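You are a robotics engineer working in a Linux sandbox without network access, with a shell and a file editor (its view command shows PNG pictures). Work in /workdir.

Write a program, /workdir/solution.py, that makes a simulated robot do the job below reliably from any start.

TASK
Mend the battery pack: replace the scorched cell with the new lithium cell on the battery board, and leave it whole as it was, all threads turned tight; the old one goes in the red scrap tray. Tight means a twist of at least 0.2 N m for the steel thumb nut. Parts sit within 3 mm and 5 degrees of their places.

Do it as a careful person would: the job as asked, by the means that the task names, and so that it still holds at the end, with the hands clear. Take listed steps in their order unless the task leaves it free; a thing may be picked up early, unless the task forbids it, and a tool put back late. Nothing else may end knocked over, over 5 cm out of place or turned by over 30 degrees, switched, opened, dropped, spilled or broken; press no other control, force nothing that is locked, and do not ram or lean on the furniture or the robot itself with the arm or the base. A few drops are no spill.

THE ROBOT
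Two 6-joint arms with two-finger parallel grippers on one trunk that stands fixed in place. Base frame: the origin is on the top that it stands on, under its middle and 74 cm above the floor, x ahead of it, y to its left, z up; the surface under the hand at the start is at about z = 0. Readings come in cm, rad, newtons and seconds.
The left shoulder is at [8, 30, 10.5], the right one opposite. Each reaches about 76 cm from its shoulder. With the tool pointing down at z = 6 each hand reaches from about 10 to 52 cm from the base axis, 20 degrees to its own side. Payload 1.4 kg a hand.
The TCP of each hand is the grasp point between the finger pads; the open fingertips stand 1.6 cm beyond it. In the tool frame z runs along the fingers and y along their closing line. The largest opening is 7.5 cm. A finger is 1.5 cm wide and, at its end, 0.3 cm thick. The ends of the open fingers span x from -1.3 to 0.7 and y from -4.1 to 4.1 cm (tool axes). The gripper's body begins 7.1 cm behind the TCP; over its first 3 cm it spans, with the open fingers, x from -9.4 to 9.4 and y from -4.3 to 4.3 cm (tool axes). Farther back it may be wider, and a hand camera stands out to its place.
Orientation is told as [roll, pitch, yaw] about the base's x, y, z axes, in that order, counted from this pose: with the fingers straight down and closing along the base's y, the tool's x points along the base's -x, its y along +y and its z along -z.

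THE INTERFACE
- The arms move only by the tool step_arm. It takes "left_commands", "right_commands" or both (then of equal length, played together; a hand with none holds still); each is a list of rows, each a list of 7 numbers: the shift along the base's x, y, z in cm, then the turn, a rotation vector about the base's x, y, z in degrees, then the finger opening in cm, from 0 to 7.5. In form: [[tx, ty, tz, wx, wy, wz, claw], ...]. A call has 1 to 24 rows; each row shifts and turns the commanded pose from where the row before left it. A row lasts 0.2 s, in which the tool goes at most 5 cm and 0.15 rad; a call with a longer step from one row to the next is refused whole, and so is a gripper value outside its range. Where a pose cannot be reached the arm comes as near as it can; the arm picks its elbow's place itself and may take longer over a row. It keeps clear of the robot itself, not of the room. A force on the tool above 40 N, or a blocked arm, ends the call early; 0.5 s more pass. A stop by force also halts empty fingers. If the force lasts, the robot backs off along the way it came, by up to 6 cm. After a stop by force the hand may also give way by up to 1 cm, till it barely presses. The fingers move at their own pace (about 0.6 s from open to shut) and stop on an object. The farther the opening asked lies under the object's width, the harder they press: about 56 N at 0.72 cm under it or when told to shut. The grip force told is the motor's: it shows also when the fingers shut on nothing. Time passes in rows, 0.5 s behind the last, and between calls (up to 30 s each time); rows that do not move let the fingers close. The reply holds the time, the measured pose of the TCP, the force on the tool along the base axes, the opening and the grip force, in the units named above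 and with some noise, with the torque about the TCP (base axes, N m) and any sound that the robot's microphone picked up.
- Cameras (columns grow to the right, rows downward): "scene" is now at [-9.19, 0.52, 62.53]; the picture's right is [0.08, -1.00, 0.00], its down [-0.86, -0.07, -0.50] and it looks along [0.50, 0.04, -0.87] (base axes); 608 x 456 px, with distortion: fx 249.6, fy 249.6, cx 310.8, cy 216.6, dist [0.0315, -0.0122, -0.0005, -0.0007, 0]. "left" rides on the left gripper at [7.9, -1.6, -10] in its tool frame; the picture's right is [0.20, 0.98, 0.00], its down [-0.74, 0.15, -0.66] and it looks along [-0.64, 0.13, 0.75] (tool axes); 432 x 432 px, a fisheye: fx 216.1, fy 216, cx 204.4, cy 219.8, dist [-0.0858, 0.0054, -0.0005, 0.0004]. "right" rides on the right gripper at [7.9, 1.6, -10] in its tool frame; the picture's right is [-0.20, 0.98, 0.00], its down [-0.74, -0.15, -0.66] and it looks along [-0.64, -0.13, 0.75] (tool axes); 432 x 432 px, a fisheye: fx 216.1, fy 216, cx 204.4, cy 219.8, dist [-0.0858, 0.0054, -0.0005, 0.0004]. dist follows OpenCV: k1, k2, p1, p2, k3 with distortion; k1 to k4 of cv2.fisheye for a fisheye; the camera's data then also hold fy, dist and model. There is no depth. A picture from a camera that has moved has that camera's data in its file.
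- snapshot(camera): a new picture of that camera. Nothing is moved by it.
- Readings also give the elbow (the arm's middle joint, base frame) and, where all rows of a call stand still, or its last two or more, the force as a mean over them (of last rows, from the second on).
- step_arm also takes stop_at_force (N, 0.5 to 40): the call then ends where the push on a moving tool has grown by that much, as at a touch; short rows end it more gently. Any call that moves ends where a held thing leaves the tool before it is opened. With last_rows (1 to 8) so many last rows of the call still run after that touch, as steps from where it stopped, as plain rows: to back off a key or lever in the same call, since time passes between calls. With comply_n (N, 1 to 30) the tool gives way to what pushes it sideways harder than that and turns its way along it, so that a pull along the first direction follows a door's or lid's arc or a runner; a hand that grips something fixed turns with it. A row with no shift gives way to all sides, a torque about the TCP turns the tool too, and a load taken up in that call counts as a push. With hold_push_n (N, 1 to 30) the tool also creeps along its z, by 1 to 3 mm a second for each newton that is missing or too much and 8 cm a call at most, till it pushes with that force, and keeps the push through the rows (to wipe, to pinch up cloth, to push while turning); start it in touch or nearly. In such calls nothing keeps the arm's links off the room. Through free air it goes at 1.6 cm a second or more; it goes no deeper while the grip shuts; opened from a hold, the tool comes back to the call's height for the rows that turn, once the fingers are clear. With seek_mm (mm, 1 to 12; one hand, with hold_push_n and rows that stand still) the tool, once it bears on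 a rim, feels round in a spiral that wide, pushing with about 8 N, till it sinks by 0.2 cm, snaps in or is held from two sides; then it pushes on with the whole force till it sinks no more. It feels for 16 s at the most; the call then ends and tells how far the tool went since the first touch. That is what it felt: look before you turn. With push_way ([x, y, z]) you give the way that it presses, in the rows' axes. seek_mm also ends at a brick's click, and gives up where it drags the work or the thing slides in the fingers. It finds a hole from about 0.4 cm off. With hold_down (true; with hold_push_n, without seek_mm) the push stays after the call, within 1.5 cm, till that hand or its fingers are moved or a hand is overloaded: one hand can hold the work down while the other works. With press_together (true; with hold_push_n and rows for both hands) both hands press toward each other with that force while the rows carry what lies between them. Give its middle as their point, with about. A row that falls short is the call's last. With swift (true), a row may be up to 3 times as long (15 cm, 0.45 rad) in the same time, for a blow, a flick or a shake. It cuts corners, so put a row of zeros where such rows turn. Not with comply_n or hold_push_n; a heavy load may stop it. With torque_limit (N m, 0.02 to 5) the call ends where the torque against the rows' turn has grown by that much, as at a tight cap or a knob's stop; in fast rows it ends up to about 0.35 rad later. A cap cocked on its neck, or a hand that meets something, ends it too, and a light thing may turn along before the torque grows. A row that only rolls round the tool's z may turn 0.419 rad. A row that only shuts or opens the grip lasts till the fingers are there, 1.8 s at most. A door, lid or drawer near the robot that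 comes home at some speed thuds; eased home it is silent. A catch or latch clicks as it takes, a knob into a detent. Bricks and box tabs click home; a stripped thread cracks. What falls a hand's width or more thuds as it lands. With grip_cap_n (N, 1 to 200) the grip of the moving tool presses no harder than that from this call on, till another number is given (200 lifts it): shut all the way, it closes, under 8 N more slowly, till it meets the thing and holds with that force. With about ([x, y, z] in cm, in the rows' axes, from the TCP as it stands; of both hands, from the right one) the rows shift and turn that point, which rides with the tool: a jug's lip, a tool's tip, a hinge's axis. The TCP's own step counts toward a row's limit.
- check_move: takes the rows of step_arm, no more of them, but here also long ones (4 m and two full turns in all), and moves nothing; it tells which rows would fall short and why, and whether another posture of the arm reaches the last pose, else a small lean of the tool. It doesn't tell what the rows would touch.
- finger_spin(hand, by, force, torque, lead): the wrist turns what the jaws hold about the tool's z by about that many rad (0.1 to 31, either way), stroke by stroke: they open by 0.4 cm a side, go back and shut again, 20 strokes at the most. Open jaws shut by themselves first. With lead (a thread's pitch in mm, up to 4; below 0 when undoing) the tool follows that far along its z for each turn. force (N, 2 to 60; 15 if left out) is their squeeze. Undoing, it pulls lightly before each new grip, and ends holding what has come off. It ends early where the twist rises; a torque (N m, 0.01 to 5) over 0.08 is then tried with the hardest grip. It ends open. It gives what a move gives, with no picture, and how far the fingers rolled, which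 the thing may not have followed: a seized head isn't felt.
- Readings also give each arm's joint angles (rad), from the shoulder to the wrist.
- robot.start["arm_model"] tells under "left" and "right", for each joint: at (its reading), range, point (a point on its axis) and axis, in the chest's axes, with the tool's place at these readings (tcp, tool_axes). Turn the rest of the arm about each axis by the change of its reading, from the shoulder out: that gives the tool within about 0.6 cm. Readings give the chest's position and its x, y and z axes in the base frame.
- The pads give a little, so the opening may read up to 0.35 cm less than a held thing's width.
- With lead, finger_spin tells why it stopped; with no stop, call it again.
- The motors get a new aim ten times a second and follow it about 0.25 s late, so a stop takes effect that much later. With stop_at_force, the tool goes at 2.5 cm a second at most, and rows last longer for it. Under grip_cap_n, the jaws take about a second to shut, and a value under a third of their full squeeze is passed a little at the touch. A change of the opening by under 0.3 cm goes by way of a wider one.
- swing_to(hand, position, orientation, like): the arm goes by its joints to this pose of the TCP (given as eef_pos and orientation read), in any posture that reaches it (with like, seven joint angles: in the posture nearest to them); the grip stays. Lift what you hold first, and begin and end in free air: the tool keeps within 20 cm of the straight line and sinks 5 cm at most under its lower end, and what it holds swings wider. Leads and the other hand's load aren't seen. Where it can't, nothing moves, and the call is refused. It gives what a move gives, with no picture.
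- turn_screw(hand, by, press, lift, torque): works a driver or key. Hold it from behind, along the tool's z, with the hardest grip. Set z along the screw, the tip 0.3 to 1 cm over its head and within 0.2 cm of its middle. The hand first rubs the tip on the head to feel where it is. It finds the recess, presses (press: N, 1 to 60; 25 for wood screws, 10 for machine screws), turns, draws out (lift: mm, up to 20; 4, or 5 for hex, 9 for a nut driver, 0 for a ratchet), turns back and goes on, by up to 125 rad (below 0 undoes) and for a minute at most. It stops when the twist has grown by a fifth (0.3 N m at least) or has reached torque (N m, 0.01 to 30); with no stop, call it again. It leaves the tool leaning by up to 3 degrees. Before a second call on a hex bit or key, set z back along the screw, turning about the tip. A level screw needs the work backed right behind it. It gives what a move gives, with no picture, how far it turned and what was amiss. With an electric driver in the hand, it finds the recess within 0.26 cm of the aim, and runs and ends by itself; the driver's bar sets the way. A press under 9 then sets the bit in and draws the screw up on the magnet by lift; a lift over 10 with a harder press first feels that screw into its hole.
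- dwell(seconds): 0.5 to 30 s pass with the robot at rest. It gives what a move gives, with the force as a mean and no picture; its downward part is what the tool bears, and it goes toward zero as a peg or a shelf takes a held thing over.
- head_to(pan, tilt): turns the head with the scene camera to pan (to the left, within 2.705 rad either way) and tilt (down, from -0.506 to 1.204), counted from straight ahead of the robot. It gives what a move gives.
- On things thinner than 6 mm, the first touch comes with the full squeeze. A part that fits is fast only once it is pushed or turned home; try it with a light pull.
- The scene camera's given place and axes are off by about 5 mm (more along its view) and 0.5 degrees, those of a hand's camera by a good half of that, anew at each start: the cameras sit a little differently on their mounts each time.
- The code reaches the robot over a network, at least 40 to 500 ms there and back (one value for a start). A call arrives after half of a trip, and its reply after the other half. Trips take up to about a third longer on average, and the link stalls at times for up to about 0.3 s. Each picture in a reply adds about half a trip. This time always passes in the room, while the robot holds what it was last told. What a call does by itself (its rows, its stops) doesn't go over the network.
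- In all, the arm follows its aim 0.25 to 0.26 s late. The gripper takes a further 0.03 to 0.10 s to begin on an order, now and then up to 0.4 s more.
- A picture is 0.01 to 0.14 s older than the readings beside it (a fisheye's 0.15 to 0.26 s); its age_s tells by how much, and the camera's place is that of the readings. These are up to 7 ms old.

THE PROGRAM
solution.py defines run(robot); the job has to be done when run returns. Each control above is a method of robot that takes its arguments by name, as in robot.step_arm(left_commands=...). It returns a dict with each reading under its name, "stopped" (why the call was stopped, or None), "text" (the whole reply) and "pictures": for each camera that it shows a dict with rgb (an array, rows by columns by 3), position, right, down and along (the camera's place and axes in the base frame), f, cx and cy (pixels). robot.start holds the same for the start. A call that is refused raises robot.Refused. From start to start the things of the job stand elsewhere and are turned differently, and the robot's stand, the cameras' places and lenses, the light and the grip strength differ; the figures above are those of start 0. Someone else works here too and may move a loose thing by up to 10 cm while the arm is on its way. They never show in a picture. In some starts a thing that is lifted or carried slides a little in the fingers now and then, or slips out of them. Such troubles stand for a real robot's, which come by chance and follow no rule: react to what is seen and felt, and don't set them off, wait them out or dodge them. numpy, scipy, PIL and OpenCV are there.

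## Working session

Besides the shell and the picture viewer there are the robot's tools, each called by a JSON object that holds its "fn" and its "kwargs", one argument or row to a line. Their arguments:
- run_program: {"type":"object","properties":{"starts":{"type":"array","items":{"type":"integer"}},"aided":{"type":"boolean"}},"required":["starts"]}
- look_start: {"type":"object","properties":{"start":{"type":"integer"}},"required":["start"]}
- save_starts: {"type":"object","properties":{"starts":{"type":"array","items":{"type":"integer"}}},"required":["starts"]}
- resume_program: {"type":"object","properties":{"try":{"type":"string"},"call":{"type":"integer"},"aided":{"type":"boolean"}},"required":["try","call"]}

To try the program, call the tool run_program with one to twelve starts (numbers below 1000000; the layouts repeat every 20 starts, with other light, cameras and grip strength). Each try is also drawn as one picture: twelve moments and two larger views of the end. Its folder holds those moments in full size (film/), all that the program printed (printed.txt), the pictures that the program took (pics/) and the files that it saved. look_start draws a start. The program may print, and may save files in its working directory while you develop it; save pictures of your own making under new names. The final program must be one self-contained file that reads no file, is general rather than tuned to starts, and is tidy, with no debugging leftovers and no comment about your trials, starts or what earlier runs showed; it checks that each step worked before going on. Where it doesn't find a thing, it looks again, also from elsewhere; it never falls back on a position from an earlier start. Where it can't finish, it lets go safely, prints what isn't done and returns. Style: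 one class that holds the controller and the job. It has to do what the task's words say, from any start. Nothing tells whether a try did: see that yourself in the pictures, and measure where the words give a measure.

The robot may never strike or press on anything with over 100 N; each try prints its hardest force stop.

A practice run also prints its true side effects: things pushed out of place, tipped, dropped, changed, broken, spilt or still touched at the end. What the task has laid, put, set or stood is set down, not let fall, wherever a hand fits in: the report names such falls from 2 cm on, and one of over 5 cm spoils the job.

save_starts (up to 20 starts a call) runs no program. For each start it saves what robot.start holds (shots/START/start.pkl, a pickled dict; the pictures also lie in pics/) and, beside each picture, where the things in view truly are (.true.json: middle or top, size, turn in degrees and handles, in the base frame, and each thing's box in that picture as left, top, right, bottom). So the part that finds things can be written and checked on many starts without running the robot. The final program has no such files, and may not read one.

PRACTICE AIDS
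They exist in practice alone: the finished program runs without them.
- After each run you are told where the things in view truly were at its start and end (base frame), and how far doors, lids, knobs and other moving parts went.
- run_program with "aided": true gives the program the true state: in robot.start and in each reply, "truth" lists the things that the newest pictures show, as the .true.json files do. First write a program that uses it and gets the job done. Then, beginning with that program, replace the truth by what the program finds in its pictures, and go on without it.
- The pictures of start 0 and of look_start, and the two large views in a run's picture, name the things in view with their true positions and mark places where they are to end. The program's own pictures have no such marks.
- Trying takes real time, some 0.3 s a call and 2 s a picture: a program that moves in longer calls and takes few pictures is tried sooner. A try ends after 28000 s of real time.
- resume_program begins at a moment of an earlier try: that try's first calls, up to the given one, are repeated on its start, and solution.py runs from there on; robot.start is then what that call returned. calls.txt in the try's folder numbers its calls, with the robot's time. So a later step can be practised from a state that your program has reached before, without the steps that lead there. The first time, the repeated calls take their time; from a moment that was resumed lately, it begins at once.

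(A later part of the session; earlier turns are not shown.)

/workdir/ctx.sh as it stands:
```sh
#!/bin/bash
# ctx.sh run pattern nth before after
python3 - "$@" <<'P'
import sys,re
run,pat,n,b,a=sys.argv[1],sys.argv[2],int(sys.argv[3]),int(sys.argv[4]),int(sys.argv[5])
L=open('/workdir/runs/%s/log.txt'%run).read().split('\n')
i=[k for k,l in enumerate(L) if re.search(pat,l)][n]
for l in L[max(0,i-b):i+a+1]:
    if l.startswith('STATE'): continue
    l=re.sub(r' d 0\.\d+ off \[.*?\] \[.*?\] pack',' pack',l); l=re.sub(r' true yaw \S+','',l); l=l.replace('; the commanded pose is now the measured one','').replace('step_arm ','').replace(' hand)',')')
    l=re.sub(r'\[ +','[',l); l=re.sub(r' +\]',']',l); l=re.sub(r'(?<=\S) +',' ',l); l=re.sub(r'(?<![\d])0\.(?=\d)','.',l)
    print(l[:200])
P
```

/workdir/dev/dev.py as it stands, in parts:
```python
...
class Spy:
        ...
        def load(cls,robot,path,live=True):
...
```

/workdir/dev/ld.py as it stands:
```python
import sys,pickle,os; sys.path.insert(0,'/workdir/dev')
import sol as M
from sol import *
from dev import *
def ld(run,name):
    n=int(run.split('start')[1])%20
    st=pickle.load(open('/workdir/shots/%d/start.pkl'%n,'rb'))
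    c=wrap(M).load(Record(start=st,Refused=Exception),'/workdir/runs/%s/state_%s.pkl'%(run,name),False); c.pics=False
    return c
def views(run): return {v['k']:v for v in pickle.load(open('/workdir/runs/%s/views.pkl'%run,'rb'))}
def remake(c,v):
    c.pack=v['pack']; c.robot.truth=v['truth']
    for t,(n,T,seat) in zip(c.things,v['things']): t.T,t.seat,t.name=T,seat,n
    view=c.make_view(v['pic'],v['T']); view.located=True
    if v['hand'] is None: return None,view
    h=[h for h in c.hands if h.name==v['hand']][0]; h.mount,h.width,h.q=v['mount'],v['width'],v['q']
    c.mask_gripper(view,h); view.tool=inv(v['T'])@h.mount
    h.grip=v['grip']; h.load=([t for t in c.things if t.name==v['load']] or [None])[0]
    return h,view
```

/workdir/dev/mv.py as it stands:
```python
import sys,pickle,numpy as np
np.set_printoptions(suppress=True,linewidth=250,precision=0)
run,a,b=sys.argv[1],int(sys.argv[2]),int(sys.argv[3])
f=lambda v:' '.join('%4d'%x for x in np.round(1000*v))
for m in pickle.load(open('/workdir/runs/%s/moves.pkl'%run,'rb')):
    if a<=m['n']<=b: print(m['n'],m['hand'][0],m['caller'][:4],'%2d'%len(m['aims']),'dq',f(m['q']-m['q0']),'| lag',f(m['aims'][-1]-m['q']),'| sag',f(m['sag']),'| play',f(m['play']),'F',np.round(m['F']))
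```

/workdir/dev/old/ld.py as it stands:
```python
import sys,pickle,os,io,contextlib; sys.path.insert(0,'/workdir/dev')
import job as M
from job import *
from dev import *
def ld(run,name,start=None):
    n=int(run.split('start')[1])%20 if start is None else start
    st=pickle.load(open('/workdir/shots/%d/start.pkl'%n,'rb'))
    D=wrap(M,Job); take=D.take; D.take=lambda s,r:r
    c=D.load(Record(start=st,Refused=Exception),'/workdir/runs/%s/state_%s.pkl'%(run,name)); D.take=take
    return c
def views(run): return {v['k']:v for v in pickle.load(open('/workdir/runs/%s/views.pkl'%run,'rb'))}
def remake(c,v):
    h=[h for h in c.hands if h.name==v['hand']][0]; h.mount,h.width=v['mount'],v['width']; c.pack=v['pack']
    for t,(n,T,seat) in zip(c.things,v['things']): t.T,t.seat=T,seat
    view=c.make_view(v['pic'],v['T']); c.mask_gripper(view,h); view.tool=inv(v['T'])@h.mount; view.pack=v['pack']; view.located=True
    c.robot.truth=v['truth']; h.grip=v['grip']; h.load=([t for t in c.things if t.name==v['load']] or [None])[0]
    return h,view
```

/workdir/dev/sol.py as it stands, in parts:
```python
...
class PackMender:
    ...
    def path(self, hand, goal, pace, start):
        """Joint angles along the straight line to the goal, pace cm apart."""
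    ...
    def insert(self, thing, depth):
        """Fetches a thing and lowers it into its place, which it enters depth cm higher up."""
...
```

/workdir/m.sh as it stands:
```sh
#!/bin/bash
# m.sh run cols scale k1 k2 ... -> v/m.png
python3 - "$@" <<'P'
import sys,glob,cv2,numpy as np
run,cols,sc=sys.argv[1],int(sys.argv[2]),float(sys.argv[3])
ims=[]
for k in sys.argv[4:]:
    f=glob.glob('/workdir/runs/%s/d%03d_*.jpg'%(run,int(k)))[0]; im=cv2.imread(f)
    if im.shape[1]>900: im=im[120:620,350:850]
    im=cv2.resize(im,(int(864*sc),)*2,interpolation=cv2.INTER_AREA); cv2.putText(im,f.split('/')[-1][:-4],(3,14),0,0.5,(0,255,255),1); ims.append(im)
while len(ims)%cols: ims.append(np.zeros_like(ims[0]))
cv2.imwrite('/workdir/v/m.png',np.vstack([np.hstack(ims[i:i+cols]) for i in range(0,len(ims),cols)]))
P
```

```bash
cd /workdir; ./ctx.sh 024_start22 'STEP insert_new' 0 0 16; ./m.sh 024_start22 3 .6 82 83 85 87 90 94
```

```text
STEP insert_newcell # 307 t 520.9
 look 78 r 291 .78 122/194 pack [-.5 .15] 3.3 TCP [2.16 -24.6 14.46] tilt [-21.8 -5.8] yaw 14.8 w 4.22 # 313 t 526.5
   find 79 new cell True [(77, .86)] [3.15 -24. 4.25] tilt [-0. 0.] yaw -5.3 ERR [.05 0. -.05] tilt 0
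 look 80 r 249 .8 98/156 pack [-.48 .14] 3.2 TCP [2.16 -24.23 9.96] tilt [-21.1 -5.9] yaw 15.0 w 4.22 # 315 t 528.3
   find 81 new cell True [(82, .91)] [3.16 -24. 4.25] tilt [0. -0.] yaw -9.2 ERR [.06 -0. -.05] tilt 0
   trim [-.04 -.07 .14] -> [-.04 -.07 .14 0.] in 0
 look 82 r 219 .85 86/119 pack [-.47 .15] 3.2 TCP [2.4 -24.17 7.07] tilt [-21.3 -5.9] yaw 15.0 w 1.73 # 318 t 531.6
 look 83 r 330 .76 160/254 pack [-.54 .15] 3.5 TCP [2.03 -24.24 17.98] tilt [-20.5 -5.7] yaw 15.1 w 1.73 # 321 t 535.8
   hold 84 new cell True [(35, .62), (44, .8)] d [-.11 -.02 .3] [.5 -0. -.2] [2.99 -24.04 14.92] tilt [.7 .8] yaw -9.1 ERR [.39 .06 -.18] tilt 1
 look 85 r 270 .75 176/262 pack [-.5 .12] 3.7 TCP [-.32 -2.47 18.64] tilt [.8 -21.7] yaw 89.8 w 1.73 # 325 t 540.5
   hold 86 new cell True [(41, .75), (42, .76)] d [-0. .02 -0.] [-.1 0. 0.] [-.33 -1.46 15.59] tilt [.3 .4] yaw 65.6 ERR [.17 .34 -.21] tilt 1
 look 87 r 265 .82 178/234 pack [-.53 .14] 3.6 TCP [-.5 -2.39 15.27] tilt [1.1 -21.3] yaw 90.0 w 1.73 # 327 t 543.0
   hold 88 new cell True [(31, .56), (32, .58)] d [0. 0. 0.] [-.1 -0. 0.] [-.53 -1.41 12.2] tilt [.6 .8] yaw 65.8 ERR [.07 .39 -.2] tilt 1
 look 89 r 266 .8 177/243 pack [-.54 .19] 3.6 TCP [-.49 -2.1 15.59] tilt [.7 -21.7] yaw 90.0 w 1.73 # 330 t 546.2
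   hold 90 new cell True [(31, .56), (31, .56)] d [0. -0. -0.] [0. .1 -0.] [-.49 -1.09 12.54] tilt [.2 .4] yaw 65.8 ERR [.01 .41 -.26] tilt 1
 look 91 r 263 .79 175/243 pack [-.55 .22] 3.6 TCP [-.51 -2.06 15.59] tilt [.7 -21.7] yaw 90.0 w 1.73 # 331 t 546.2
   hold 92 new cell True [(31, .56), (32, .58)] d [0. 0. 0.] [0. 0. -0.] [-.51 -1.06 12.53] tilt [.1 .4] yaw 65.8 ERR [-.01 .44 -.27] tilt 1
```

View /workdir/v/m.png

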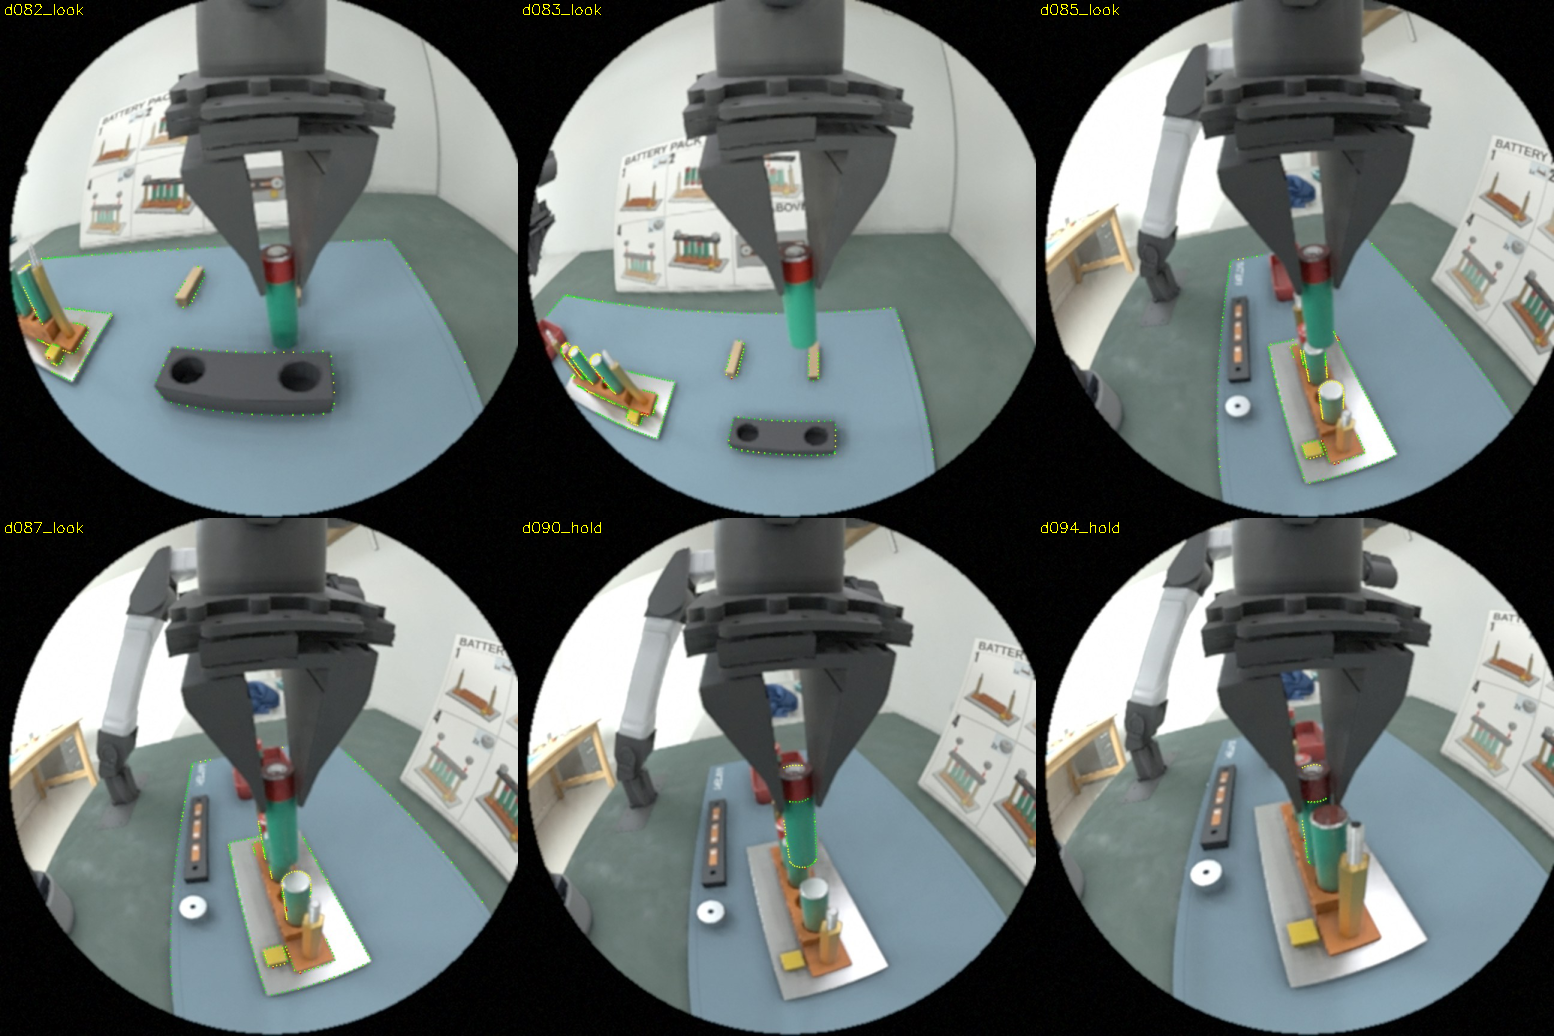

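```bash
cd /workdir; cat > dev/holds.py <<'E'
import sys,re,glob,numpy as np
for d in sorted(glob.glob('/workdir/runs/%s_start*'%sys.argv[1])):
    prev=None
    for l in open(d+'/log.txt'):
        if l.startswith('   hold'):
            m=re.match(r'\s+hold (\d+) (.*?) (True|False) \[(.*?)\] d \[(.*?)\] \[(.*?)\] \[(.*?)\] tilt \[(.*?)\].*?(?:ERR \[(.*?)\] true yaw \S+ tilt (\d+))?$',l.strip('\n'))
            if not m: continue
            A=lambda s:np.array(s.split(),float) if s else np.zeros(3)
            dd,rr,err=A(m[5]),A(m[6]),A(m[9])
            jump=prev is not None and prev[0]==m[2] and np.linalg.norm(err)-np.linalg.norm(prev[1])>.2
            if np.linalg.norm(dd)>.15 or np.linalg.norm(rr)>2.5 or jump: print(d[-2:],m[1],m[2][:9],m[3][0],m[4],'d',dd,rr,'tilt',A(m[8]),'true',m[10],'ERR',err)
            prev=(m[2],err)
E
python3 dev/holds.py 024 | sed 's/  */ /g; s/\b0\././g'
```

```text
20 58 contact b F (32, .17), (46, .25) d [. . .] [. . .] tilt [-.2 -.4] true 0 ERR [ .01 -.11 1.77]
20 166 right nut T (7, .18), (25, .66) d [.14 . .15] [-.1 1.7 . ] tilt [-.1 1.8] true 1 ERR [-.02 -.05 .07]
21 99 new cell T (38, .69), (48, .84) d [-.02 -.05 .33] [ .8 .2 -.3] tilt [-.5 1.1] true 1 ERR [ .09 .2 -.08]
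22 84 new cell T (35, .62), (44, .8) d [-.11 -.02 .3 ] [ .5 -. -.2] tilt [.7 .8] true 1 ERR [ .39 .06 -.18]
23 61 scorched T (40, .69), (54, .92) d [-.19 -.07 .33] [ .2 -. -.1] tilt [-1. -.3] true 0 ERR [-.02 .46 -.24]
23 89 new cell T (11, .35), (17, .57) d [ .14 -.06 -.09] [ .6 1.7 -.2] tilt [-.7 1.6] true 1 ERR [ .12 .13 -.1 ]
23 91 new cell T (29, .5), (51, .88) d [-.24 .03 .3 ] [-.5 -.8 .2] tilt [.3 . ] true 1 ERR [ .16 .36 -.27]
23 104 new cell T (30, .55), (39, .71) d [-.06 -.03 .19] [-.2 -.4 .2] tilt [-. -.7] true 0 ERR [ .04 .39 -.17]
23 145 new cell T (9, .24), (17, .46) d [-.1 -.03 .02] [ .6 -5.1 -.2] tilt [-.4 -5.1] true 0 ERR [.07 .37 .06]
23 161 new cell T (33, .63), (47, .87) d [.04 .02 .21] [-.5 4.8 .2] tilt [2. 5.] true 6 ERR [ .09 .26 -.19]
24 83 contact b T (66, .35), (116, .62) d [-.03 .03 .17] [-.6 -5.8 -.7] tilt [.6 4.7] true 8 ERR [-.23 .07 -.26]
24 85 contact b T (55, .3), (131, .7) d [-.02 -.03 -.15] [-.6 4.8 1. ] tilt [-4.5 -1. ] true 4 ERR [ .04 .48 -.52]
25 84 new cell T (31, .56), (50, .85) d [ .01 -.02 .64] [-.2 -1.9 .1] tilt [ .5 -1.5] true 1 ERR [ .18 .28 -.19]
25 122 right nut T (16, .42), (26, .68) d [-.12 -.01 .05] [-.1 2.7 . ] tilt [.2 2.8] true 0 ERR [ .01 -.02 .05]
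25 160 left nut F (16, .41), (14, .36) d [. . .] [. . .] tilt [-.2 . ] true 180 ERR [-.12 .59 -.08]
25 175 left nut T (23, .61), (30, .79) d [-.08 -. .08] [ . -10.3 . ] tilt [ -2.2 -10.3] true 179 ERR [-.03 .36 -.14]
25 186 left nut F (15, .39), (10, .26) d [. . .] [. . .] tilt [-.3 -. ] true 180 ERR [-.48 -.36 -.03]
25 199 left nut T (16, .41), (25, .64) d [-.4 -.05 -.19] [ . -10.5 -. ] tilt [-4.8 -9.3] true 180 ERR [-.15 -.14 .27]
25 222 left nut T (15, .41), (25, .66) d [-.47 -.01 -.1 ] [ -. -10.8 . ] tilt [-4.6 -9.5] true 180 ERR [-.08 -.09 .14]
25 233 left nut T (18, .49), (16, .41) d [-. .01 -. ] [ . -.1 -. ] tilt [-.4 -.1] true 179 ERR [-.5 -.26 .04]
26 44 left nut T (18, .45), (31, .79) d [ .12 .01 -.26] [ .1 3.1 -. ] tilt [ 1.8 -1.4] true 1 ERR [-.19 .15 .15]
26 62 scorched T (33, .6), (48, .86) d [-.2 -.03 .28] [ .5 .2 -.2] tilt [ .4 -.3] true 1 ERR [ .05 -.33 -.21]
27 113 new cell T (32, .58), (37, .67) d [-.01 .03 .01] [-.2 -.2 .1] tilt [ .2 -.1] true 0 ERR [.15 .3 .12]
27 150 right nut T (21, .53), (29, .74) d [-.17 .04 .16] [. 1.1 . ] tilt [.8 .7] true 0 ERR [ .28 .23 -.11]
28 43 left nut T (9, .23), (30, .75) d [-.2 .02 .02] [ . -.6 -. ] tilt [-.8 -.8] true 2 ERR [ .19 .11 -.09]
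28 61 scorched T (30, .53), (41, .71) d [-.21 -. .34] [ .1 .7 -. ] tilt [-1.1 1. ] true 2 ERR [ .12 -.38 -.1 ]
28 81 new cell T (16, .55), (21, .72) d [-.02 -.04 -.16] [ .4 -4.1 -.1] tilt [-.1 -4.1] true 0 ERR [ .14 -.1 .16]
28 138 left nut T (20, .51), (26, .67) d [ .03 -.02 -.07] [ . 2.7 -. ] tilt [2.8 1.1] true 1 ERR [-.22 .06 .15]
29 139 left nut T (29, .74), (29, .74) d [-. . .] [-. .1 . ] tilt [-. -.2] true 1 ERR [-.08 .35 -.23]
30 63 scorched T (30, .53), (42, .74) d [-.2 .03 .36] [-.1 .2 . ] tilt [-.2 -.6] true 1 ERR [ .11 -.27 -.23]
31 49 left nut T (11, .27), (26, .67) d [-.21 .03 .08] [-.1 .3 -. ] tilt [-1.2 -1.4] true 2 ERR [ .1 .32 -.3 ]
31 87 new cell T (22, .42), (31, .57) d [-.02 -. .15] [ .4 -.7 -.2] tilt [-.2 -.7] true 1 ERR [ .19 .13 -.06]
```

```bash
cd /workdir; python3 dev/mv.py 024_start30 452 461; python3 dev/mv.py 024_start28 570 577; python3 - <<'E'
import sys; sys.path.insert(0,'dev')
from ld import *
for run,n in (('024_start30',455),('024_start28',572)):
    for m in pickle.load(open('runs/%s/moves.pkl'%run,'rb')):
        if m['n']==n: print(m['q'],m['aims'][-1])
c=ld('024_start30','t3'); print(c.H, c.hands[1].limits.T, c.hands[1].points)
c=ld('024_start28','t2'); print(c.H)
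E
ls runs/024_start30/ | grep -v '^d[0-9]'; ls runs/024_start30/film
```

```text
453 r foll  5 dq    6   24  320 -346   -2    5 | lag    2    7   26  -18  -10    5 | sag   -6   -2    5   -1    0   -6 | play    8   15   16   12    7    7 F [0. 1. 1.]
455 r foll  7 dq    3    1   47  -59    0    0 | lag    1   30   43  -49  -11   -4 | sag   -6   -2    6   -2    0   -6 | play    8   15   17   13    7    7 F [-1. -3. 10.]
456 r trim  2 dq   -2    1   -2    2    2    0 | lag   -5   41   11  -34   -2   -6 | sag   -6   -2    9   -5    0   -6 | play    8   15   20   16    7    7 F [-4. -5.  7.]
457 r trim  2 dq   -1    4   -4    4   -3    1 | lag   -5   70   13  -51  -11   -7 | sag   -6   -2    9   -5    0   -6 | play    8   15   20   16    7    7 F [-6. -7. 12.]
458 r trim  2 dq    0   14  -22   28    0    0 | lag   -6   88   31  -93  -20   -6 | sag   -6   -2    9   -5    0   -6 | play    8   15   20   16    7    7 F [ -8. -10.  18.]
459 r rest  2 dq    4    3   -5  -10   -5   -8 | lag  -11   -5   14    5    5    2 | sag   -6   -2    9   -5    0   -6 | play    8   15   20   16    7    7 F [-1.  0.  0.]
460 r rest  1 dq    0   -2    1   22   -1    1 | lag   -6    0    9  -27    1   -7 | sag   -6   -2    9   -5    0   -6 | play    8   15   20   16    7    7 F [-1. -0.  2.]
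461 r foll  9 dq   -7  -29 -372  408   -1   -3 | lag  -13    8   -6    7   -9   -4 | sag   -6   -2    9   -5    0   -6 | play    8   15   20   16    7    7 F [-1. -1. -1.]
570 r foll  5 dq    8   43  320 -356    4    7 | lag    8    6   16  -13   12   45 | sag    2   -2   -5    1    2   18 | play    7   18   19   14   11   22 F [ 0. -1.  1.]
572 r foll  6 dq    9    2   42  -54   24   -4 | lag    2   26   36  -48  -22   26 | sag    2   -4   -4    1    2   18 | play    7   15   20   14   11   22 F [-2.  0. 12.]
573 r trim  2 dq    0    3   -4    4    2    1 | lag    1   38    2  -34  -25   17 | sag    2   -4   -1   -2    2   18 | play    7   15   23   17   11   22 F [-6. -2.  9.]
574 r trim  2 dq    0    9   -7    9   -2    1 | lag    2   63    6  -58  -41   17 | sag    2   -4   -1   -2    2   18 | play    7   15   23   17   11   22 F [-6. -6. 13.]
575 r trim  2 dq    1   12  -14   18   -5    1 | lag    1   81   13  -93  -51   16 | sag    2   -4   -1   -2    2   18 | play    7   15   23   17   11   22 F [-10. -11.  18.]
576 r rest  2 dq    0   -5   -7    3   -6   -8 | lag    2    1    6   -5    7   25 | sag    2   -4   -1   -2    2   18 | play    7   15   23   17   11   22 F [ 0. -0.  1.]
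577 r rest  1 dq    2    1   -1    1    1   -7 | lag    0   -5    0   -3    1   25 | sag    2   -4   -1   -2    2   18 | play    7   15   23   17   11   22 F [-0. -0. -0.]
[0.94 0.22 1.9  0.94 1.66 0.86] [0.94 0.25 1.95 0.89 1.65 0.86]
[0.82 0.1  2.05 0.9  1.67 0.82] [0.83 0.13 2.08 0.85 1.65 0.85]
[32. -3.  0.] [[-2.58 -1.54  0.03 -1.54  0.03 -2.06]
 [ 3.02  2.06  3.05  1.54  3.11  2.06]] [[  6.01 -29.99   6.4 ]
 [  8.01 -29.97  10.49]
 [ 19.32 -29.86  34.35]
 [ 44.46 -29.63  36.46]
 [ 48.33 -29.59  29.02]
 [ 44.35 -29.59  25.53]]
[32. -8.  0.]
calls.txt
film
film.png
log.txt
moves.pkl
pics
printed.txt
solution.py
state_find_scorched.pkl
state_insert_contactbar.pkl
state_insert_newcell.pkl
state_scrap.pkl
state_t1.pkl
state_t2.pkl
state_t3.pkl
state_t4.pkl
state_t5.pkl
state_t6.pkl
state_t7.pkl
state_take_off_contactbar.pkl
state_take_off_leftnut.pkl
state_take_off_rightnut.pkl
state_warm_up.pkl
views.pkl
00_0s.png
01_19s.png
02_64s.png
03_95s.png
04_148s.png
05_189s.png
06_264s.png
07_333s.png
08_462s.png
09_573s.png
10_745s.png
11_792s.png
```

View /workdir/runs/024_start30/film/10_745s.png

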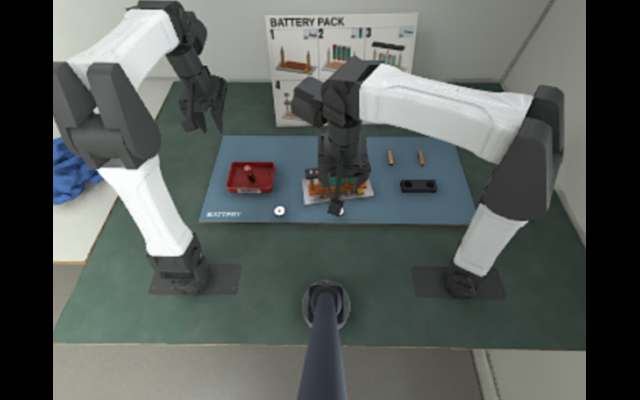

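```bash
cd /workdir; ./m.sh 024_start28 2 .7 143 145
```

```text
(no output)
```

View /workdir/v/m.png

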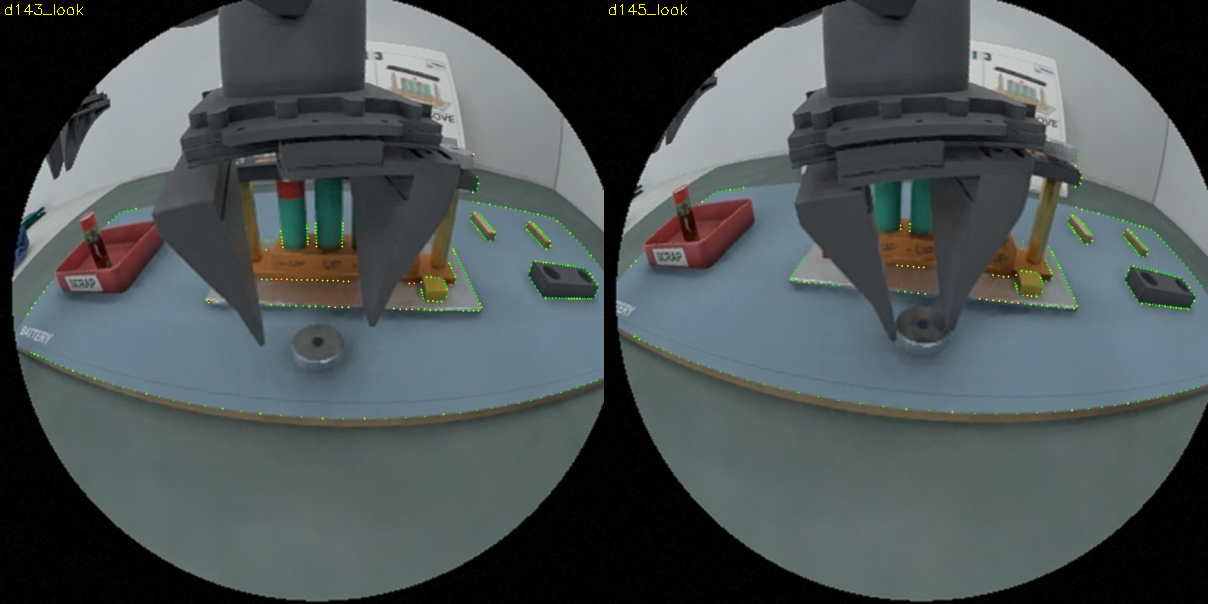

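```bash
cd /workdir; python3 - <<'E'
import cv2,glob,numpy as np
fs=['runs/024_start30/film/09_573s.png']+sorted(glob.glob('runs/024_start22/film/*'))[8:10]+sorted(glob.glob('runs/024_start21/film/*'))[8:11]
ims=[cv2.resize(cv2.imread(f)[20:260,180:480],None,fx=1.7,fy=1.7,interpolation=cv2.INTER_CUBIC) for f in fs]
im=np.vstack([np.hstack(ims[:3]),np.hstack(ims[3:6])]); cv2.imwrite('v/m.png',(255*(im/255.)**.6).astype(np.uint8))
E
```

```text
(no output)
```

View /workdir/v/m.png

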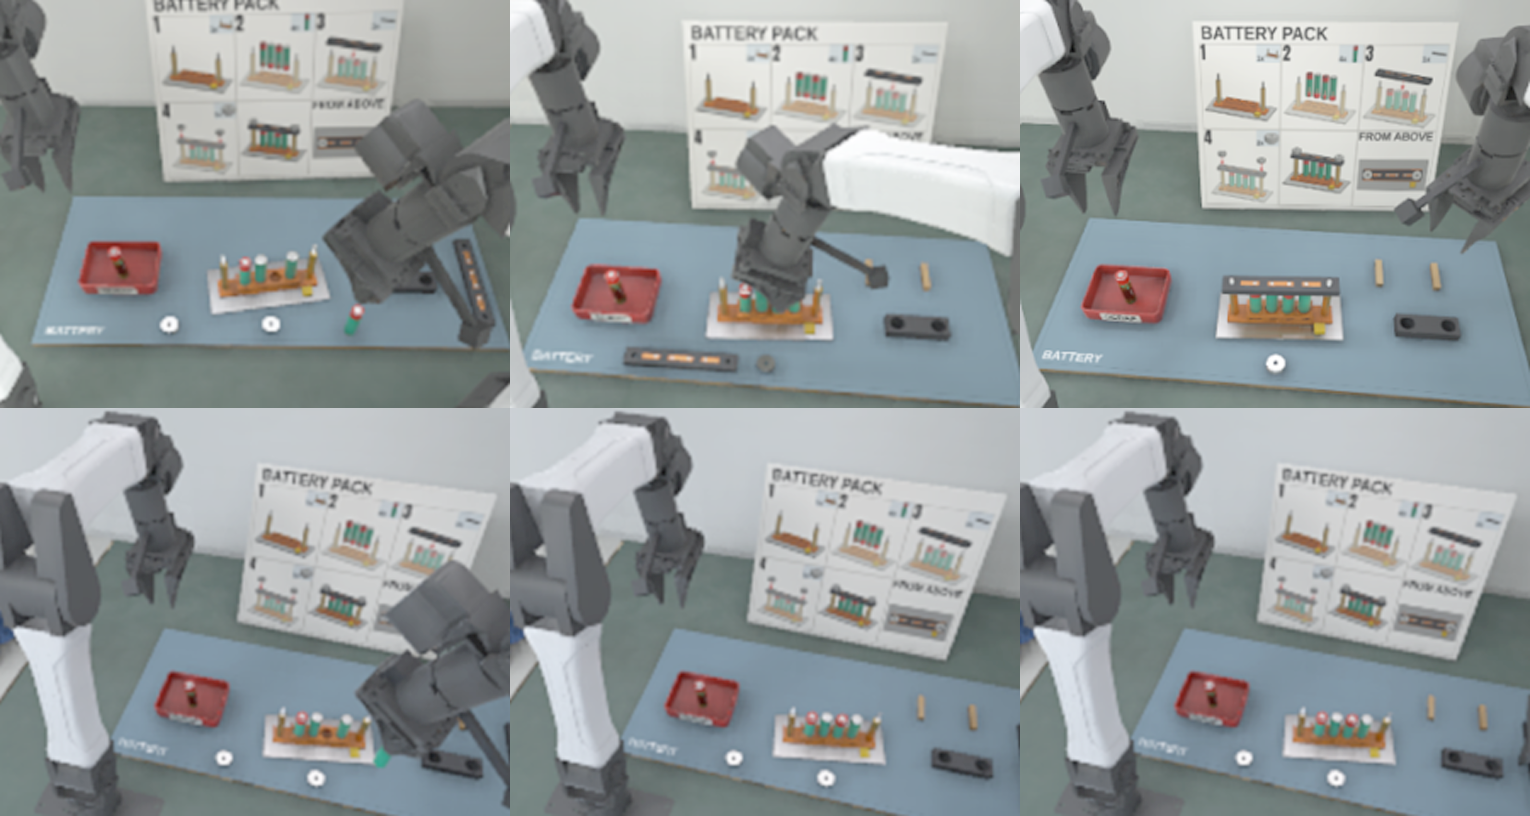

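```bash
cd /workdir; for a in "20 0" "20 1" "20 2" "21 0" "21 1" "26 0" "26 1"; do set -- $a; echo "== $a"; ./ctx.sh 024_start$1 'TROUBLE.*slipped' $2 4 3 | grep -v STEP | cut -c1-150; done
```

```text
== 20 0
   hold 56 contact bar True [(154, .82), (155, .83)] d [.01 0. -.01] [-.1 -0. 0.] [-.44 .32 12.77] tilt [.5 -.2] yaw 2.7 ERR [-.04 .02 -.03] tilt 1
 look 57 l 92 .99 54/55 pack [-.44 .17] 2.7 TCP [-9.09 12.51 4.49] tilt [.1 13.7] yaw -89.8 w 2.59 # 266 t 521.7
   hold 58 contact bar False [(32, .17), (46, .25)] d [0. 0. 0.] [0. 0. 0.] [-9.09 11.89 3.27] tilt [-.2 -.4] yaw -.2 ERR [.01 -.11 1.77] tilt 0
   #267 {} | stopped in row 1 (left): the held thing left the tool | | w .03 g 21.7 F [-.7, -.3, .3] M [-.01, -.03, -.03] t 523.2
TROUBLE take_off_contactbar RuntimeError('the contact bar slipped out of the fingers') # 268 t 524.6
   find 60 contact bar True [(143, .61)] [-9.1 11.98 1.5] tilt [0. -0.] yaw -.0 ERR [-0. -.02 0.] tilt 0
== 20 1
   find 156 right nut True [(44, .73)] [-9.3 -13.72 1.7] tilt [-0. 0.] yaw .1 ERR [0. .08 0.] tilt 0
   trim [.03 -.04 -.01] -> [.03 -.04 -.01 0.] in 0
 look 157 r 163 .89 20/20 pack [-.36 .16] 2.8 TCP [-9.63 -14.07 3.04] tilt [-6.5 -6.6] yaw 44.8 w 2.59 # 471 t 812.8
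   #473 {} | stopped in row 9 (right): the held thing left the tool | | w .11 g .1 F [.3, -.7, .1] M [-.02, .0, -.01] t 818.2
TROUBLE screw_on_rightnut RuntimeError('the right nut slipped out of the fingers') # 474 t 819.5
   find 159 right nut True [(52, .87)] [-7.8 -13.96 1.7] tilt [-0. -0.] yaw -.0 ERR [-0. .04 0.] tilt 0
== 20 2
 look 164 r 128 .84 46/55 pack [-.34 .15] 2.8 TCP [-7.66 -14.4 2.9] tilt [2.4 -9.1] yaw 104.9 w 2.6 # 488 t 835.6
 look 165 r 313 .86 170/211 pack [-.42 .13] 3.1 TCP [-7.72 -14.28 14.24] tilt [2.7 -8.9] yaw 105.2 w 2.59 # 491 t 840.7
   hold 166 right nut True [(7, .18), (25, .66)] d [.14 0. .15] [-.1 1.7 0.] [-7.82 -13.95 12.87] tilt [-.1 1.8] yaw .3 ERR [-.02 -.05 .07] tilt 1
   #494 {} | stopped in row 7 (right): the held thing left the tool | heard: thud | w .05 g .0 F [-1.6, -.7, -1.4] M [.0, -.02, -.02] t 844.8
TROUBLE screw_on_rightnut RuntimeError('the right nut slipped out of the fingers') # 495 t 846.2
   find 168 right nut True [(50, .83)] [-8.2 -14.09 1.7] tilt [0. -0.] yaw .0 ERR [-0. .01 0.] tilt 0
== 21 0
 look 154 r 130 .96 0/1 pack [-1.36 .32] 9.2 TCP [.6 -33.15 3.02] tilt [-15. -1.3] yaw -.4 w 2.55 # 460 t 704.0
 look 155 r 192 .95 47/49 pack [-1.36 .32] 9.2 TCP [-.08 -33.58 14.52] tilt [-14.2 -1.3] yaw -.7 w 2.51 # 463 t 708.3
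   hold 156 contact bar True [(155, .82), (152, .81)] d [-0. 0. -0.] [0. .2 -.2] [.51 -33.54 13.] tilt [1. .1] yaw -90.7 ERR [.01 -.04 -0.] tilt 1
   #466 {} | stopped in row 9 (right): the held thing left the tool | heard: thud | w .02 g 26.4 F [2.5, -.2, .1] M [.03, -.02, .06] t 711.8
TROUBLE insert_contactbar RuntimeError('the contact bar slipped out of the fingers') # 467 t 713.0
   find 158 contact bar True [(181, .79)] [0. -28.96 1.5] tilt [0. 0.] yaw 104.3 ERR [0. -.06 0.] tilt 0
== 21 1
   find 173 contact bar True [(181, .77)] [1.13 -33.33 1.5] tilt [-0. -0.] yaw 88.5 ERR [.03 -.03 0.] tilt 0
   trim [-.04 .3 -.04] -> [.03 .1 -.04 0.] in 3
 look 174 r 133 .98 0/0 pack [-1.31 .33] 8.5 TCP [.5 -33.37 2.94] tilt [-14.7 -1.3] yaw -2.4 w 2.55 # 509 t 777.0
   #511 {} | stopped in row 8 (right): the held thing left the tool | | w .0 g .2 F [1.2, -.3, 1.5] M [.01, .04, .03] t 781.0
TROUBLE insert_contactbar RuntimeError('the contact bar slipped out of the fingers') # 512 t 782.2
   find 176 contact bar True [(172, .73)] [1.26 -33.86 1.5] tilt [-0. -0.] yaw 85.8 ERR [.06 -.06 -0.] tilt 0
== 26 0
 look 20 r 487 .83 327/421 pack [-.01 .02] .3 TCP [-.35 -7.2 12.47] tilt [-6.5 -7.2] yaw 47.9 w 2.61 # 103 t 201.6
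 look 21 r 546 .89 378/443 pack [-0. .03] .2 TCP [-.32 -7.2 14.81] tilt [-6.7 -6.9] yaw 47.8 w 2.61 # 107 t 206.0
   hold 22 right nut True [(28, .74), (28, .74)] d [-.02 -.02 -.01] [-0. 0. 0.] [.08 -6.78 13.35] tilt [-.1 .3] yaw .1 ERR [-.02 .12 -.05] tilt 1
   #110 {} | stopped in row 10 (right): the held thing left the tool | | w .01 g 25.0 F [-.1, -.3, .4] M [.02, -.01, .0] t 210.5
TROUBLE take_off_rightnut RuntimeError('the right nut slipped out of the fingers') # 111 t 211.7
   find 24 right nut True [(56, .93)] [-9.5 -5.59 1.7] tilt [-0. -0.] yaw .0 ERR [-0. .01 0.] tilt 0
== 26 1
 look 171 l 300 .85 138/185 pack [-1.48 -.13] -7.3 TCP [-9.59 13.93 5.31] tilt [-7.7 4.7] yaw -30.1 w 4.98 # 726 t 1118.5
   find 172 left nut True [(42, .7)] [-9.15 13.78 1.7] tilt [0. -0.] yaw -.2 ERR [-.05 .08 -0.] tilt 0
   trim [-.1 .1 .06] -> [-.04 .12 .04 0.] in 3
 look 173 l 247 .8 111/159 pack [-1.57 -.05] -6.6 TCP [-9.41 13.98 2.92] tilt [-8.2 4.9] yaw -29.9 w 2.58 # 732 t 1125.1
TROUBLE screw_on_leftnut RuntimeError('the left nut slipped out of the fingers') # 733 t 1127.5
   find 175 left nut True [(53, .88)] [-9. 13.54 1.7] tilt [0. 0.] yaw -.0 ERR [0. .04 0.] tilt 0
```

```bash
cd /workdir; cat > dev/t22.py <<'E'
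import sys,pickle,glob,numpy as np
np.set_printoptions(suppress=True,linewidth=250,precision=1)
runs=[pickle.load(open(f,'rb')) for f in sorted(glob.glob('/workdir/runs/024_start*/moves.pkl')) if '23' not in f[-14:]]
PLAY=np.array([.006,.016,.016,.012,.010,.010])
def events(ms,h):
    for m in ms:
        if m['hand']!=h: continue
        a=m['aims']; dq=m['q']-m['q0']
        ok=m['caller'] in('follow','trim') and abs(m['F']).max()<5.5 and len(a)>1 and np.allclose(a[-1],a[-2])
        way=np.zeros(6); run=np.zeros(6)
        if m['caller']=='trim': way=np.sign(dq)*(abs(dq)>.002)
        else:
            A=np.vstack([m['q0'],a])
            for j in range(6):
                d=np.diff(A[:,j]); k=np.flatnonzero(abs(d)>.0015)
                if len(k) and np.sign(d[k[-1]])==np.sign(dq[j]) and abs(dq[j])>.003: way[j]=np.sign(dq[j])
        sweep=abs(dq[5])>1.5 and abs(dq[1:3]).max()<.03
        yield ok and not sweep,way,a[-1]-m['q'],m,dq
def ev(qs,qp,q0,r,show=False):
    E=[[] for _ in range(6)]; O=[[] for _ in range(6)]
    for ms in runs:
        for h in('left','right'):
            x=np.c_[np.zeros(6),PLAY]; P=np.tile(np.diag([.008,.003])**2,(6,1,1)); last=None
            for ok,way,lag,m,dq in events(ms,h):
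                if not ok: continue
                d=0 if last is None else np.linalg.norm((m['q']-last)*[1,1,1,1,1,.3]); last=m['q']
                P+=np.diag([qs**2*d+q0**2,qp**2*d+(q0/3)**2])
                for j in np.flatnonzero(way):
                    H=np.array([1,way[j]]); e=lag[j]-H@x[j]
                    if abs(dq).max()<.2 and m['caller']=='follow': E[j].append(e); O[j].append(lag[j]-m['sag'][j]-way[j]*m['play'][j])
                    K=P[j]@H/(H@P[j]@H+r*r); x[j]+=K*np.clip(e,-.015,.015); P[j]-=np.outer(K,H@P[j])
    f=lambda E:np.array([1000*np.percentile(np.abs(e),80) for e in E])
    if show: print('old',f(O),[len(e) for e in E])
    return f(E)
ev(.005,.002,.001,.003,True)
for p in ((.005,.002,.001,.003),(.01,.002,.001,.003),(.003,.001,.001,.003),(.005,.002,.002,.003),(.005,.004,.001,.003),(.002,.001,.0005,.003),(.01,.005,.002,.003),(.001,.0005,.0002,.003)): r=ev(*p); print(p,r,r.mean().round(2))
E
python3 dev/t22.py
```

```text
old [ 4.1  8.3  9.5  7.3  7.3 61. ] [282, 466, 668, 690, 186, 325]
(0.005, 0.002, 0.001, 0.003) [ 4.2  8.   9.3  7.9  4.9 14.4] 8.09
(0.01, 0.002, 0.001, 0.003) [ 4.5  8.6  9.6  8.4  5.5 12.8] 8.23
(0.003, 0.001, 0.001, 0.003) [ 4.4  7.9  9.   7.5  4.9 15.7] 8.24
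(0.005, 0.002, 0.002, 0.003) [ 4.6  8.   9.3  8.1  4.7 11.5] 7.72
(0.005, 0.004, 0.001, 0.003) [ 4.5  8.4  9.5  8.   4.4 14.6] 8.23
(0.002, 0.001, 0.0005, 0.003) [ 4.4  7.4  8.9  7.3  5.  25.6] 9.78
(0.01, 0.005, 0.002, 0.003) [ 4.6  8.6  9.5  8.3  4.6 11.3] 7.81
(0.001, 0.0005, 0.0002, 0.003) [ 4.7  7.3  9.1  7.9  5.8 39.3] 12.35
```

```bash
cd /workdir; cat >> dev/t22.py <<'E'
print()
for ms in runs[7:11:3]:
  for h in('right',):
    n=0
    for ok,way,lag,m,dq in events(ms,h):
        if ok and m['caller']=='follow' and way[2] and n<34:
            a=m['aims']; d=np.diff(a,axis=0); k=np.flatnonzero(abs(d).max(1)>1e-9); v=d[k[-1]] if len(k) else dq*0
            n+=1; print(m['n'],'still',len(d)-1-(k[-1] if len(k) else -1),'q',np.round(m['q'][1:4],2).tolist(),'v',np.round(1000*v[1:4]).astype(int),'dq',np.round(1000*dq[1:4]).astype(int),'lag',np.round(1000*lag[1:4]).astype(int))
E
python3 dev/t22.py | tail -n +11
```

```text
7 still 3 q [-0.08, 1.74, 1.28] v [-90  72 -21] dq [-524  530 -200] lag [-11  13 -15]
13 still 3 q [0.13, 1.7, 1.35] v [  0  19 -19] dq [ -1  81 -80] lag [ 0 11 -8]
107 still 2 q [0.12, 1.64, 1.24] v [  1 -14  13] dq [ -1 -37  40] lag [  2 -17   4]
113 still 2 q [0.01, 2.09, 0.93] v [ 23  75 -97] dq [-109  508 -365] lag [ 11  21 -20]
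117 still 2 q [-0.0, 2.05, 0.98] v [ -9 -27  36] dq [ -41 -101  144] lag [-13 -16   6]
122 still 3 q [0.46, 1.26, 1.45] v [  3  15 -15] dq [  4  60 -59] lag [ 18  21 -17]
132 still 3 q [0.46, 1.27, 1.45] v [  2  15 -10] dq [  3  64 -42] lag [ 17  17 -16]
216 still 2 q [0.43, 1.25, 1.3] v [  2 -16  14] dq [  0 -34  36] lag [ 19 -28   9]
222 still 2 q [0.19, 1.89, 0.96] v [ 20  72 -91] dq [-246  717 -404] lag [ 21  11 -20]
224 still 3 q [0.21, 1.95, 0.86] v [  6   9 -17] dq [ 27  64 -94] lag [ 26  11 -29]
226 still 2 q [0.17, 1.86, 0.99] v [ -8 -26  34] dq [-39 -94 138] lag [-12 -19   1]
230 still 3 q [0.22, 1.49, 1.3] v [ 26 -33   5] dq [ 67 -91  20] lag [ 20 -12  -2]
232 still 2 q [0.22, 1.57, 1.22] v [0 0 0] dq [ -4  86 -83] lag [-14  19 -20]
234 still 3 q [0.21, 1.65, 1.14] v [ -1  25 -27] dq [  0  81 -81] lag [-16  14 -19]
237 still 2 q [0.21, 1.62, 1.17] v [  0 -13  13] dq [ -1 -31  34] lag [-13 -20   6]
239 still 2 q [0.22, 1.51, 1.29] v [  4 -37  36] dq [  1 -59  62] lag [ 24 -29  11]
243 still 2 q [0.03, 2.1, 0.82] v [ 25  73 -98] dq [-188  600 -487] lag [ 22  12 -28]
247 still 2 q [0.01, 2.04, 0.9] v [ -9 -27  36] dq [ -45 -108  155] lag [-11 -13  -3]
249 still 2 q [0.44, 1.21, 1.49] v [ 115 -154   79] dq [ 427 -825  587] lag [ 32 -29  10]
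282 still 2 q [0.43, 1.41, 0.92] v [ -4  90 -86] dq [ -15  199 -183] lag [-13   7 -17]
284 still 3 q [0.44, 1.5, 0.82] v [  2  22 -26] dq [   8   91 -102] lag [ 24  11 -24]
288 still 2 q [0.51, 0.93, 1.33] v [ 26 -97  73] dq [  68 -481  423] lag [ 28 -23   5]
292 still 3 q [0.13, 1.43, 1.37] v [-51  61  17] dq [-379  503   35] lag [-13  13   3]
294 still 3 q [0.11, 1.57, 1.25] v [ -2  23 -20] dq [ -18  145 -125] lag [-16  13 -23]
297 still 3 q [0.11, 1.8, 1.03] v [  2  20 -22] dq [  -2  224 -220] lag [ 25  14 -27]
300 still 3 q [0.16, 1.75, 1.07] v [ 21  19 -14] dq [  4  39 -25] lag [ 26  13 -28]
306 still 3 q [0.16, 1.79, 1.02] v [ 1  6 -7] dq [  3  42 -53] lag [ 28  10 -15]
310 still 2 q [0.16, 1.68, 1.14] v [ -2 -33  35] dq [ -13 -131  141] lag [-13 -14   1]
316 still 2 q [0.02, 2.11, 0.81] v [ 24  73 -98] dq [  35  340 -378] lag [ 26  13 -28]
318 still 3 q [0.04, 2.16, 0.73] v [ 11  16 -28] dq [ 27  49 -83] lag [ 28  14 -28]
324 still 2 q [-0.01, 1.76, 1.2] v [ 42 -63  60] dq [ -20 -329  368] lag [ 14 -16   1]
328 still 3 q [0.23, 1.49, 1.3] v [ 59 -70  22] dq [ 241 -251   90] lag [ 20 -19   2]
330 still 3 q [0.23, 1.55, 1.24] v [ -2  20 -21] dq [ -2  59 -66] lag [-19  18 -26]
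340 still 3 q [0.23, 1.59, 1.2] v [ 0  7 -7] dq [  0  43 -47] lag [  5  17 -23]
7 still 3 q [-0.28, 1.9, 1.33] v [-136   92   24] dq [-724  695 -154] lag [-11  15  -6]
13 still 3 q [-0.15, 1.97, 1.32] v [  0  20 -21] dq [ -1  80 -81] lag [-13  15 -11]
95 still 3 q [-0.15, 1.94, 1.36] v [ -4  26 -21] dq [-13  92 -68] lag [-20  31 -28]
105 still 3 q [-0.15, 1.95, 1.36] v [ -2  23 -19] dq [ -5  89 -64] lag [-18  27 -27]
122 still 2 q [-0.15, 1.89, 1.21] v [  1 -14  13] dq [  1 -51  38] lag [ 1 -3 -1]
128 still 2 q [0.23, 1.85, 0.92] v [ 19  72 -92] dq [ 368   15 -351] lag [ 17  14 -21]
130 still 3 q [0.24, 1.92, 0.83] v [  5  12 -19] dq [ 13  66 -81] lag [ 25  17 -36]
132 still 2 q [0.21, 1.82, 0.95] v [ -7 -26  34] dq [-37 -96 127] lag [-12 -16   5]
137 still 3 q [0.18, 1.64, 1.33] v [ -3  27 -28] dq [ -2  81 -87] lag [-22  22 -20]
170 still 3 q [0.18, 1.62, 1.35] v [ -3  22 -18] dq [-13 106 -79] lag [-20  33 -32]
187 still 3 q [0.18, 1.62, 1.35] v [ -2  22 -17] dq [ -8 108 -81] lag [-23  36 -32]
204 still 3 q [0.18, 1.63, 1.34] v [ -2  22 -16] dq [ -8 121 -85] lag [-19  27 -26]
221 still 3 q [0.19, 1.6, 1.37] v [ -3  24 -17] dq [-13 134 -88] lag [-27  47 -42]
231 still 3 q [0.19, 1.61, 1.36] v [ -4  24 -15] dq [-20 147 -90] lag [-26  41 -36]
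237 still 2 q [0.2, 1.53, 1.23] v [ 18 -14  13] dq [  8 -66  38] lag [  9  10 -13]
243 still 2 q [-0.1, 2.2, 0.92] v [ 22  78 -99] dq [-297  759 -366] lag [  4  39 -37]
247 still 2 q [-0.13, 2.13, 0.98] v [ -8 -29  36] dq [ -39 -133  147] lag [-20  10 -13]
253 still 2 q [-0.05, 1.86, 1.17] v [0 0 0] dq [  9  69 -60] lag [  8  34 -37]
255 still 3 q [-0.05, 1.93, 1.09] v [  1  23 -25] dq [  1  65 -77] lag [ -6  40 -35]
261 still 2 q [-0.05, 1.88, 1.15] v [-15 -13  13] dq [  0 -49  50] lag [-22   3 -25]
263 still 2 q [-0.04, 1.75, 1.22] v [0 0 0] dq [  8 -66  40] lag [  5  10 -10]
267 still 2 q [-0.09, 2.2, 0.83] v [ 23  76 -99] dq [ -45  448 -394] lag [ 23  23 -40]
269 still 3 q [-0.06, 2.25, 0.75] v [ 11   9 -20] dq [ 35  51 -80] lag [ 30  32 -59]
271 still 2 q [-0.11, 2.14, 0.88] v [ -9 -28  37] dq [ -57 -107  149] lag [ -6  -1 -12]
278 still 2 q [-0.17, 2.01, 1.05] v [ -4  64 -55] dq [ -14  129 -115] lag [-13  35 -31]
280 still 3 q [-0.16, 2.12, 0.94] v [  3  22 -24] dq [  10  110 -112] lag [ 10  38 -37]
283 still 2 q [-0.16, 2.09, 0.97] v [ -2 -12  13] dq [ -4 -30  33] lag [-16  -3  -5]
285 still 2 q [-0.12, 1.68, 1.34] v [ 12 -64  53] dq [  48 -357  311] lag [-2 11 -5]
289 still 3 q [0.37, 1.12, 1.28] v [ 39 -49  -6] dq [ 482 -555  -62] lag [ -3  33 -49]
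292 still 2 q [0.33, 1.56, 0.89] v [ 19  86 -88] dq [ -36  460 -391] lag [-21  51 -51]
294 still 3 q [0.31, 1.65, 0.8] v [ -5  24 -25] dq [-21  91 -88] lag [-14  51 -59]
296 still 2 q [0.31, 1.53, 0.93] v [ -1 -33  34] dq [   1 -120  136] lag [-26   8 -10]
302 still 3 q [-0.6, 2.17, 1.19] v [-28  15 -40] dq [-920  818  113] lag [-22  44 -35]
304 still 2 q [-0.64, 2.36, 1.04] v [-16  88 -69] dq [ -42  187 -146] lag [-13  35 -35]
```

```bash
cd /workdir; cat > dev/t23.py <<'E'
import sys,pickle,glob,numpy as np
import matplotlib; matplotlib.use('Agg'); import matplotlib.pyplot as P
K=np.array([80,80,80,10,10,10.])
fig,ax=P.subplots(6,2,figsize=(15,10))
for c,(run,h) in enumerate((('024_start31','right'),('024_start28','right'))):
    ms=[m for m in pickle.load(open('/workdir/runs/%s/moves.pkl'%run,'rb')) if m['hand']==h and len(m['aims'])>1 and np.allclose(m['aims'][-1],m['aims'][-2])]
    n=[m['n'] for m in ms]
    lag=np.array([m['aims'][-1]-m['q'] for m in ms]); lf=np.array([-m['J'].T@np.r_[m['F']/100,m['M']]/K for m in ms])
    for j in range(6):
        ax[j,c].plot(n,1000*lag[:,j],'b.',n,1000*lf[:,j],'g.',n,1000*(lag-lf)[:,j],'r-'); ax[j,c].set_ylim(-60,60); ax[j,c].grid()
P.tight_layout(); P.savefig('/workdir/v/m.png',dpi=85)
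E
python3 dev/t23.py
```

```text
Traceback (most recent call last):
  File "/workdir/dev/t23.py", line 2, in <module>
    import matplotlib; matplotlib.use('Agg'); import matplotlib.pyplot as P
    ^^^^^^^^^^^^^^^^^
ModuleNotFoundError: No module named 'matplotlib'
```

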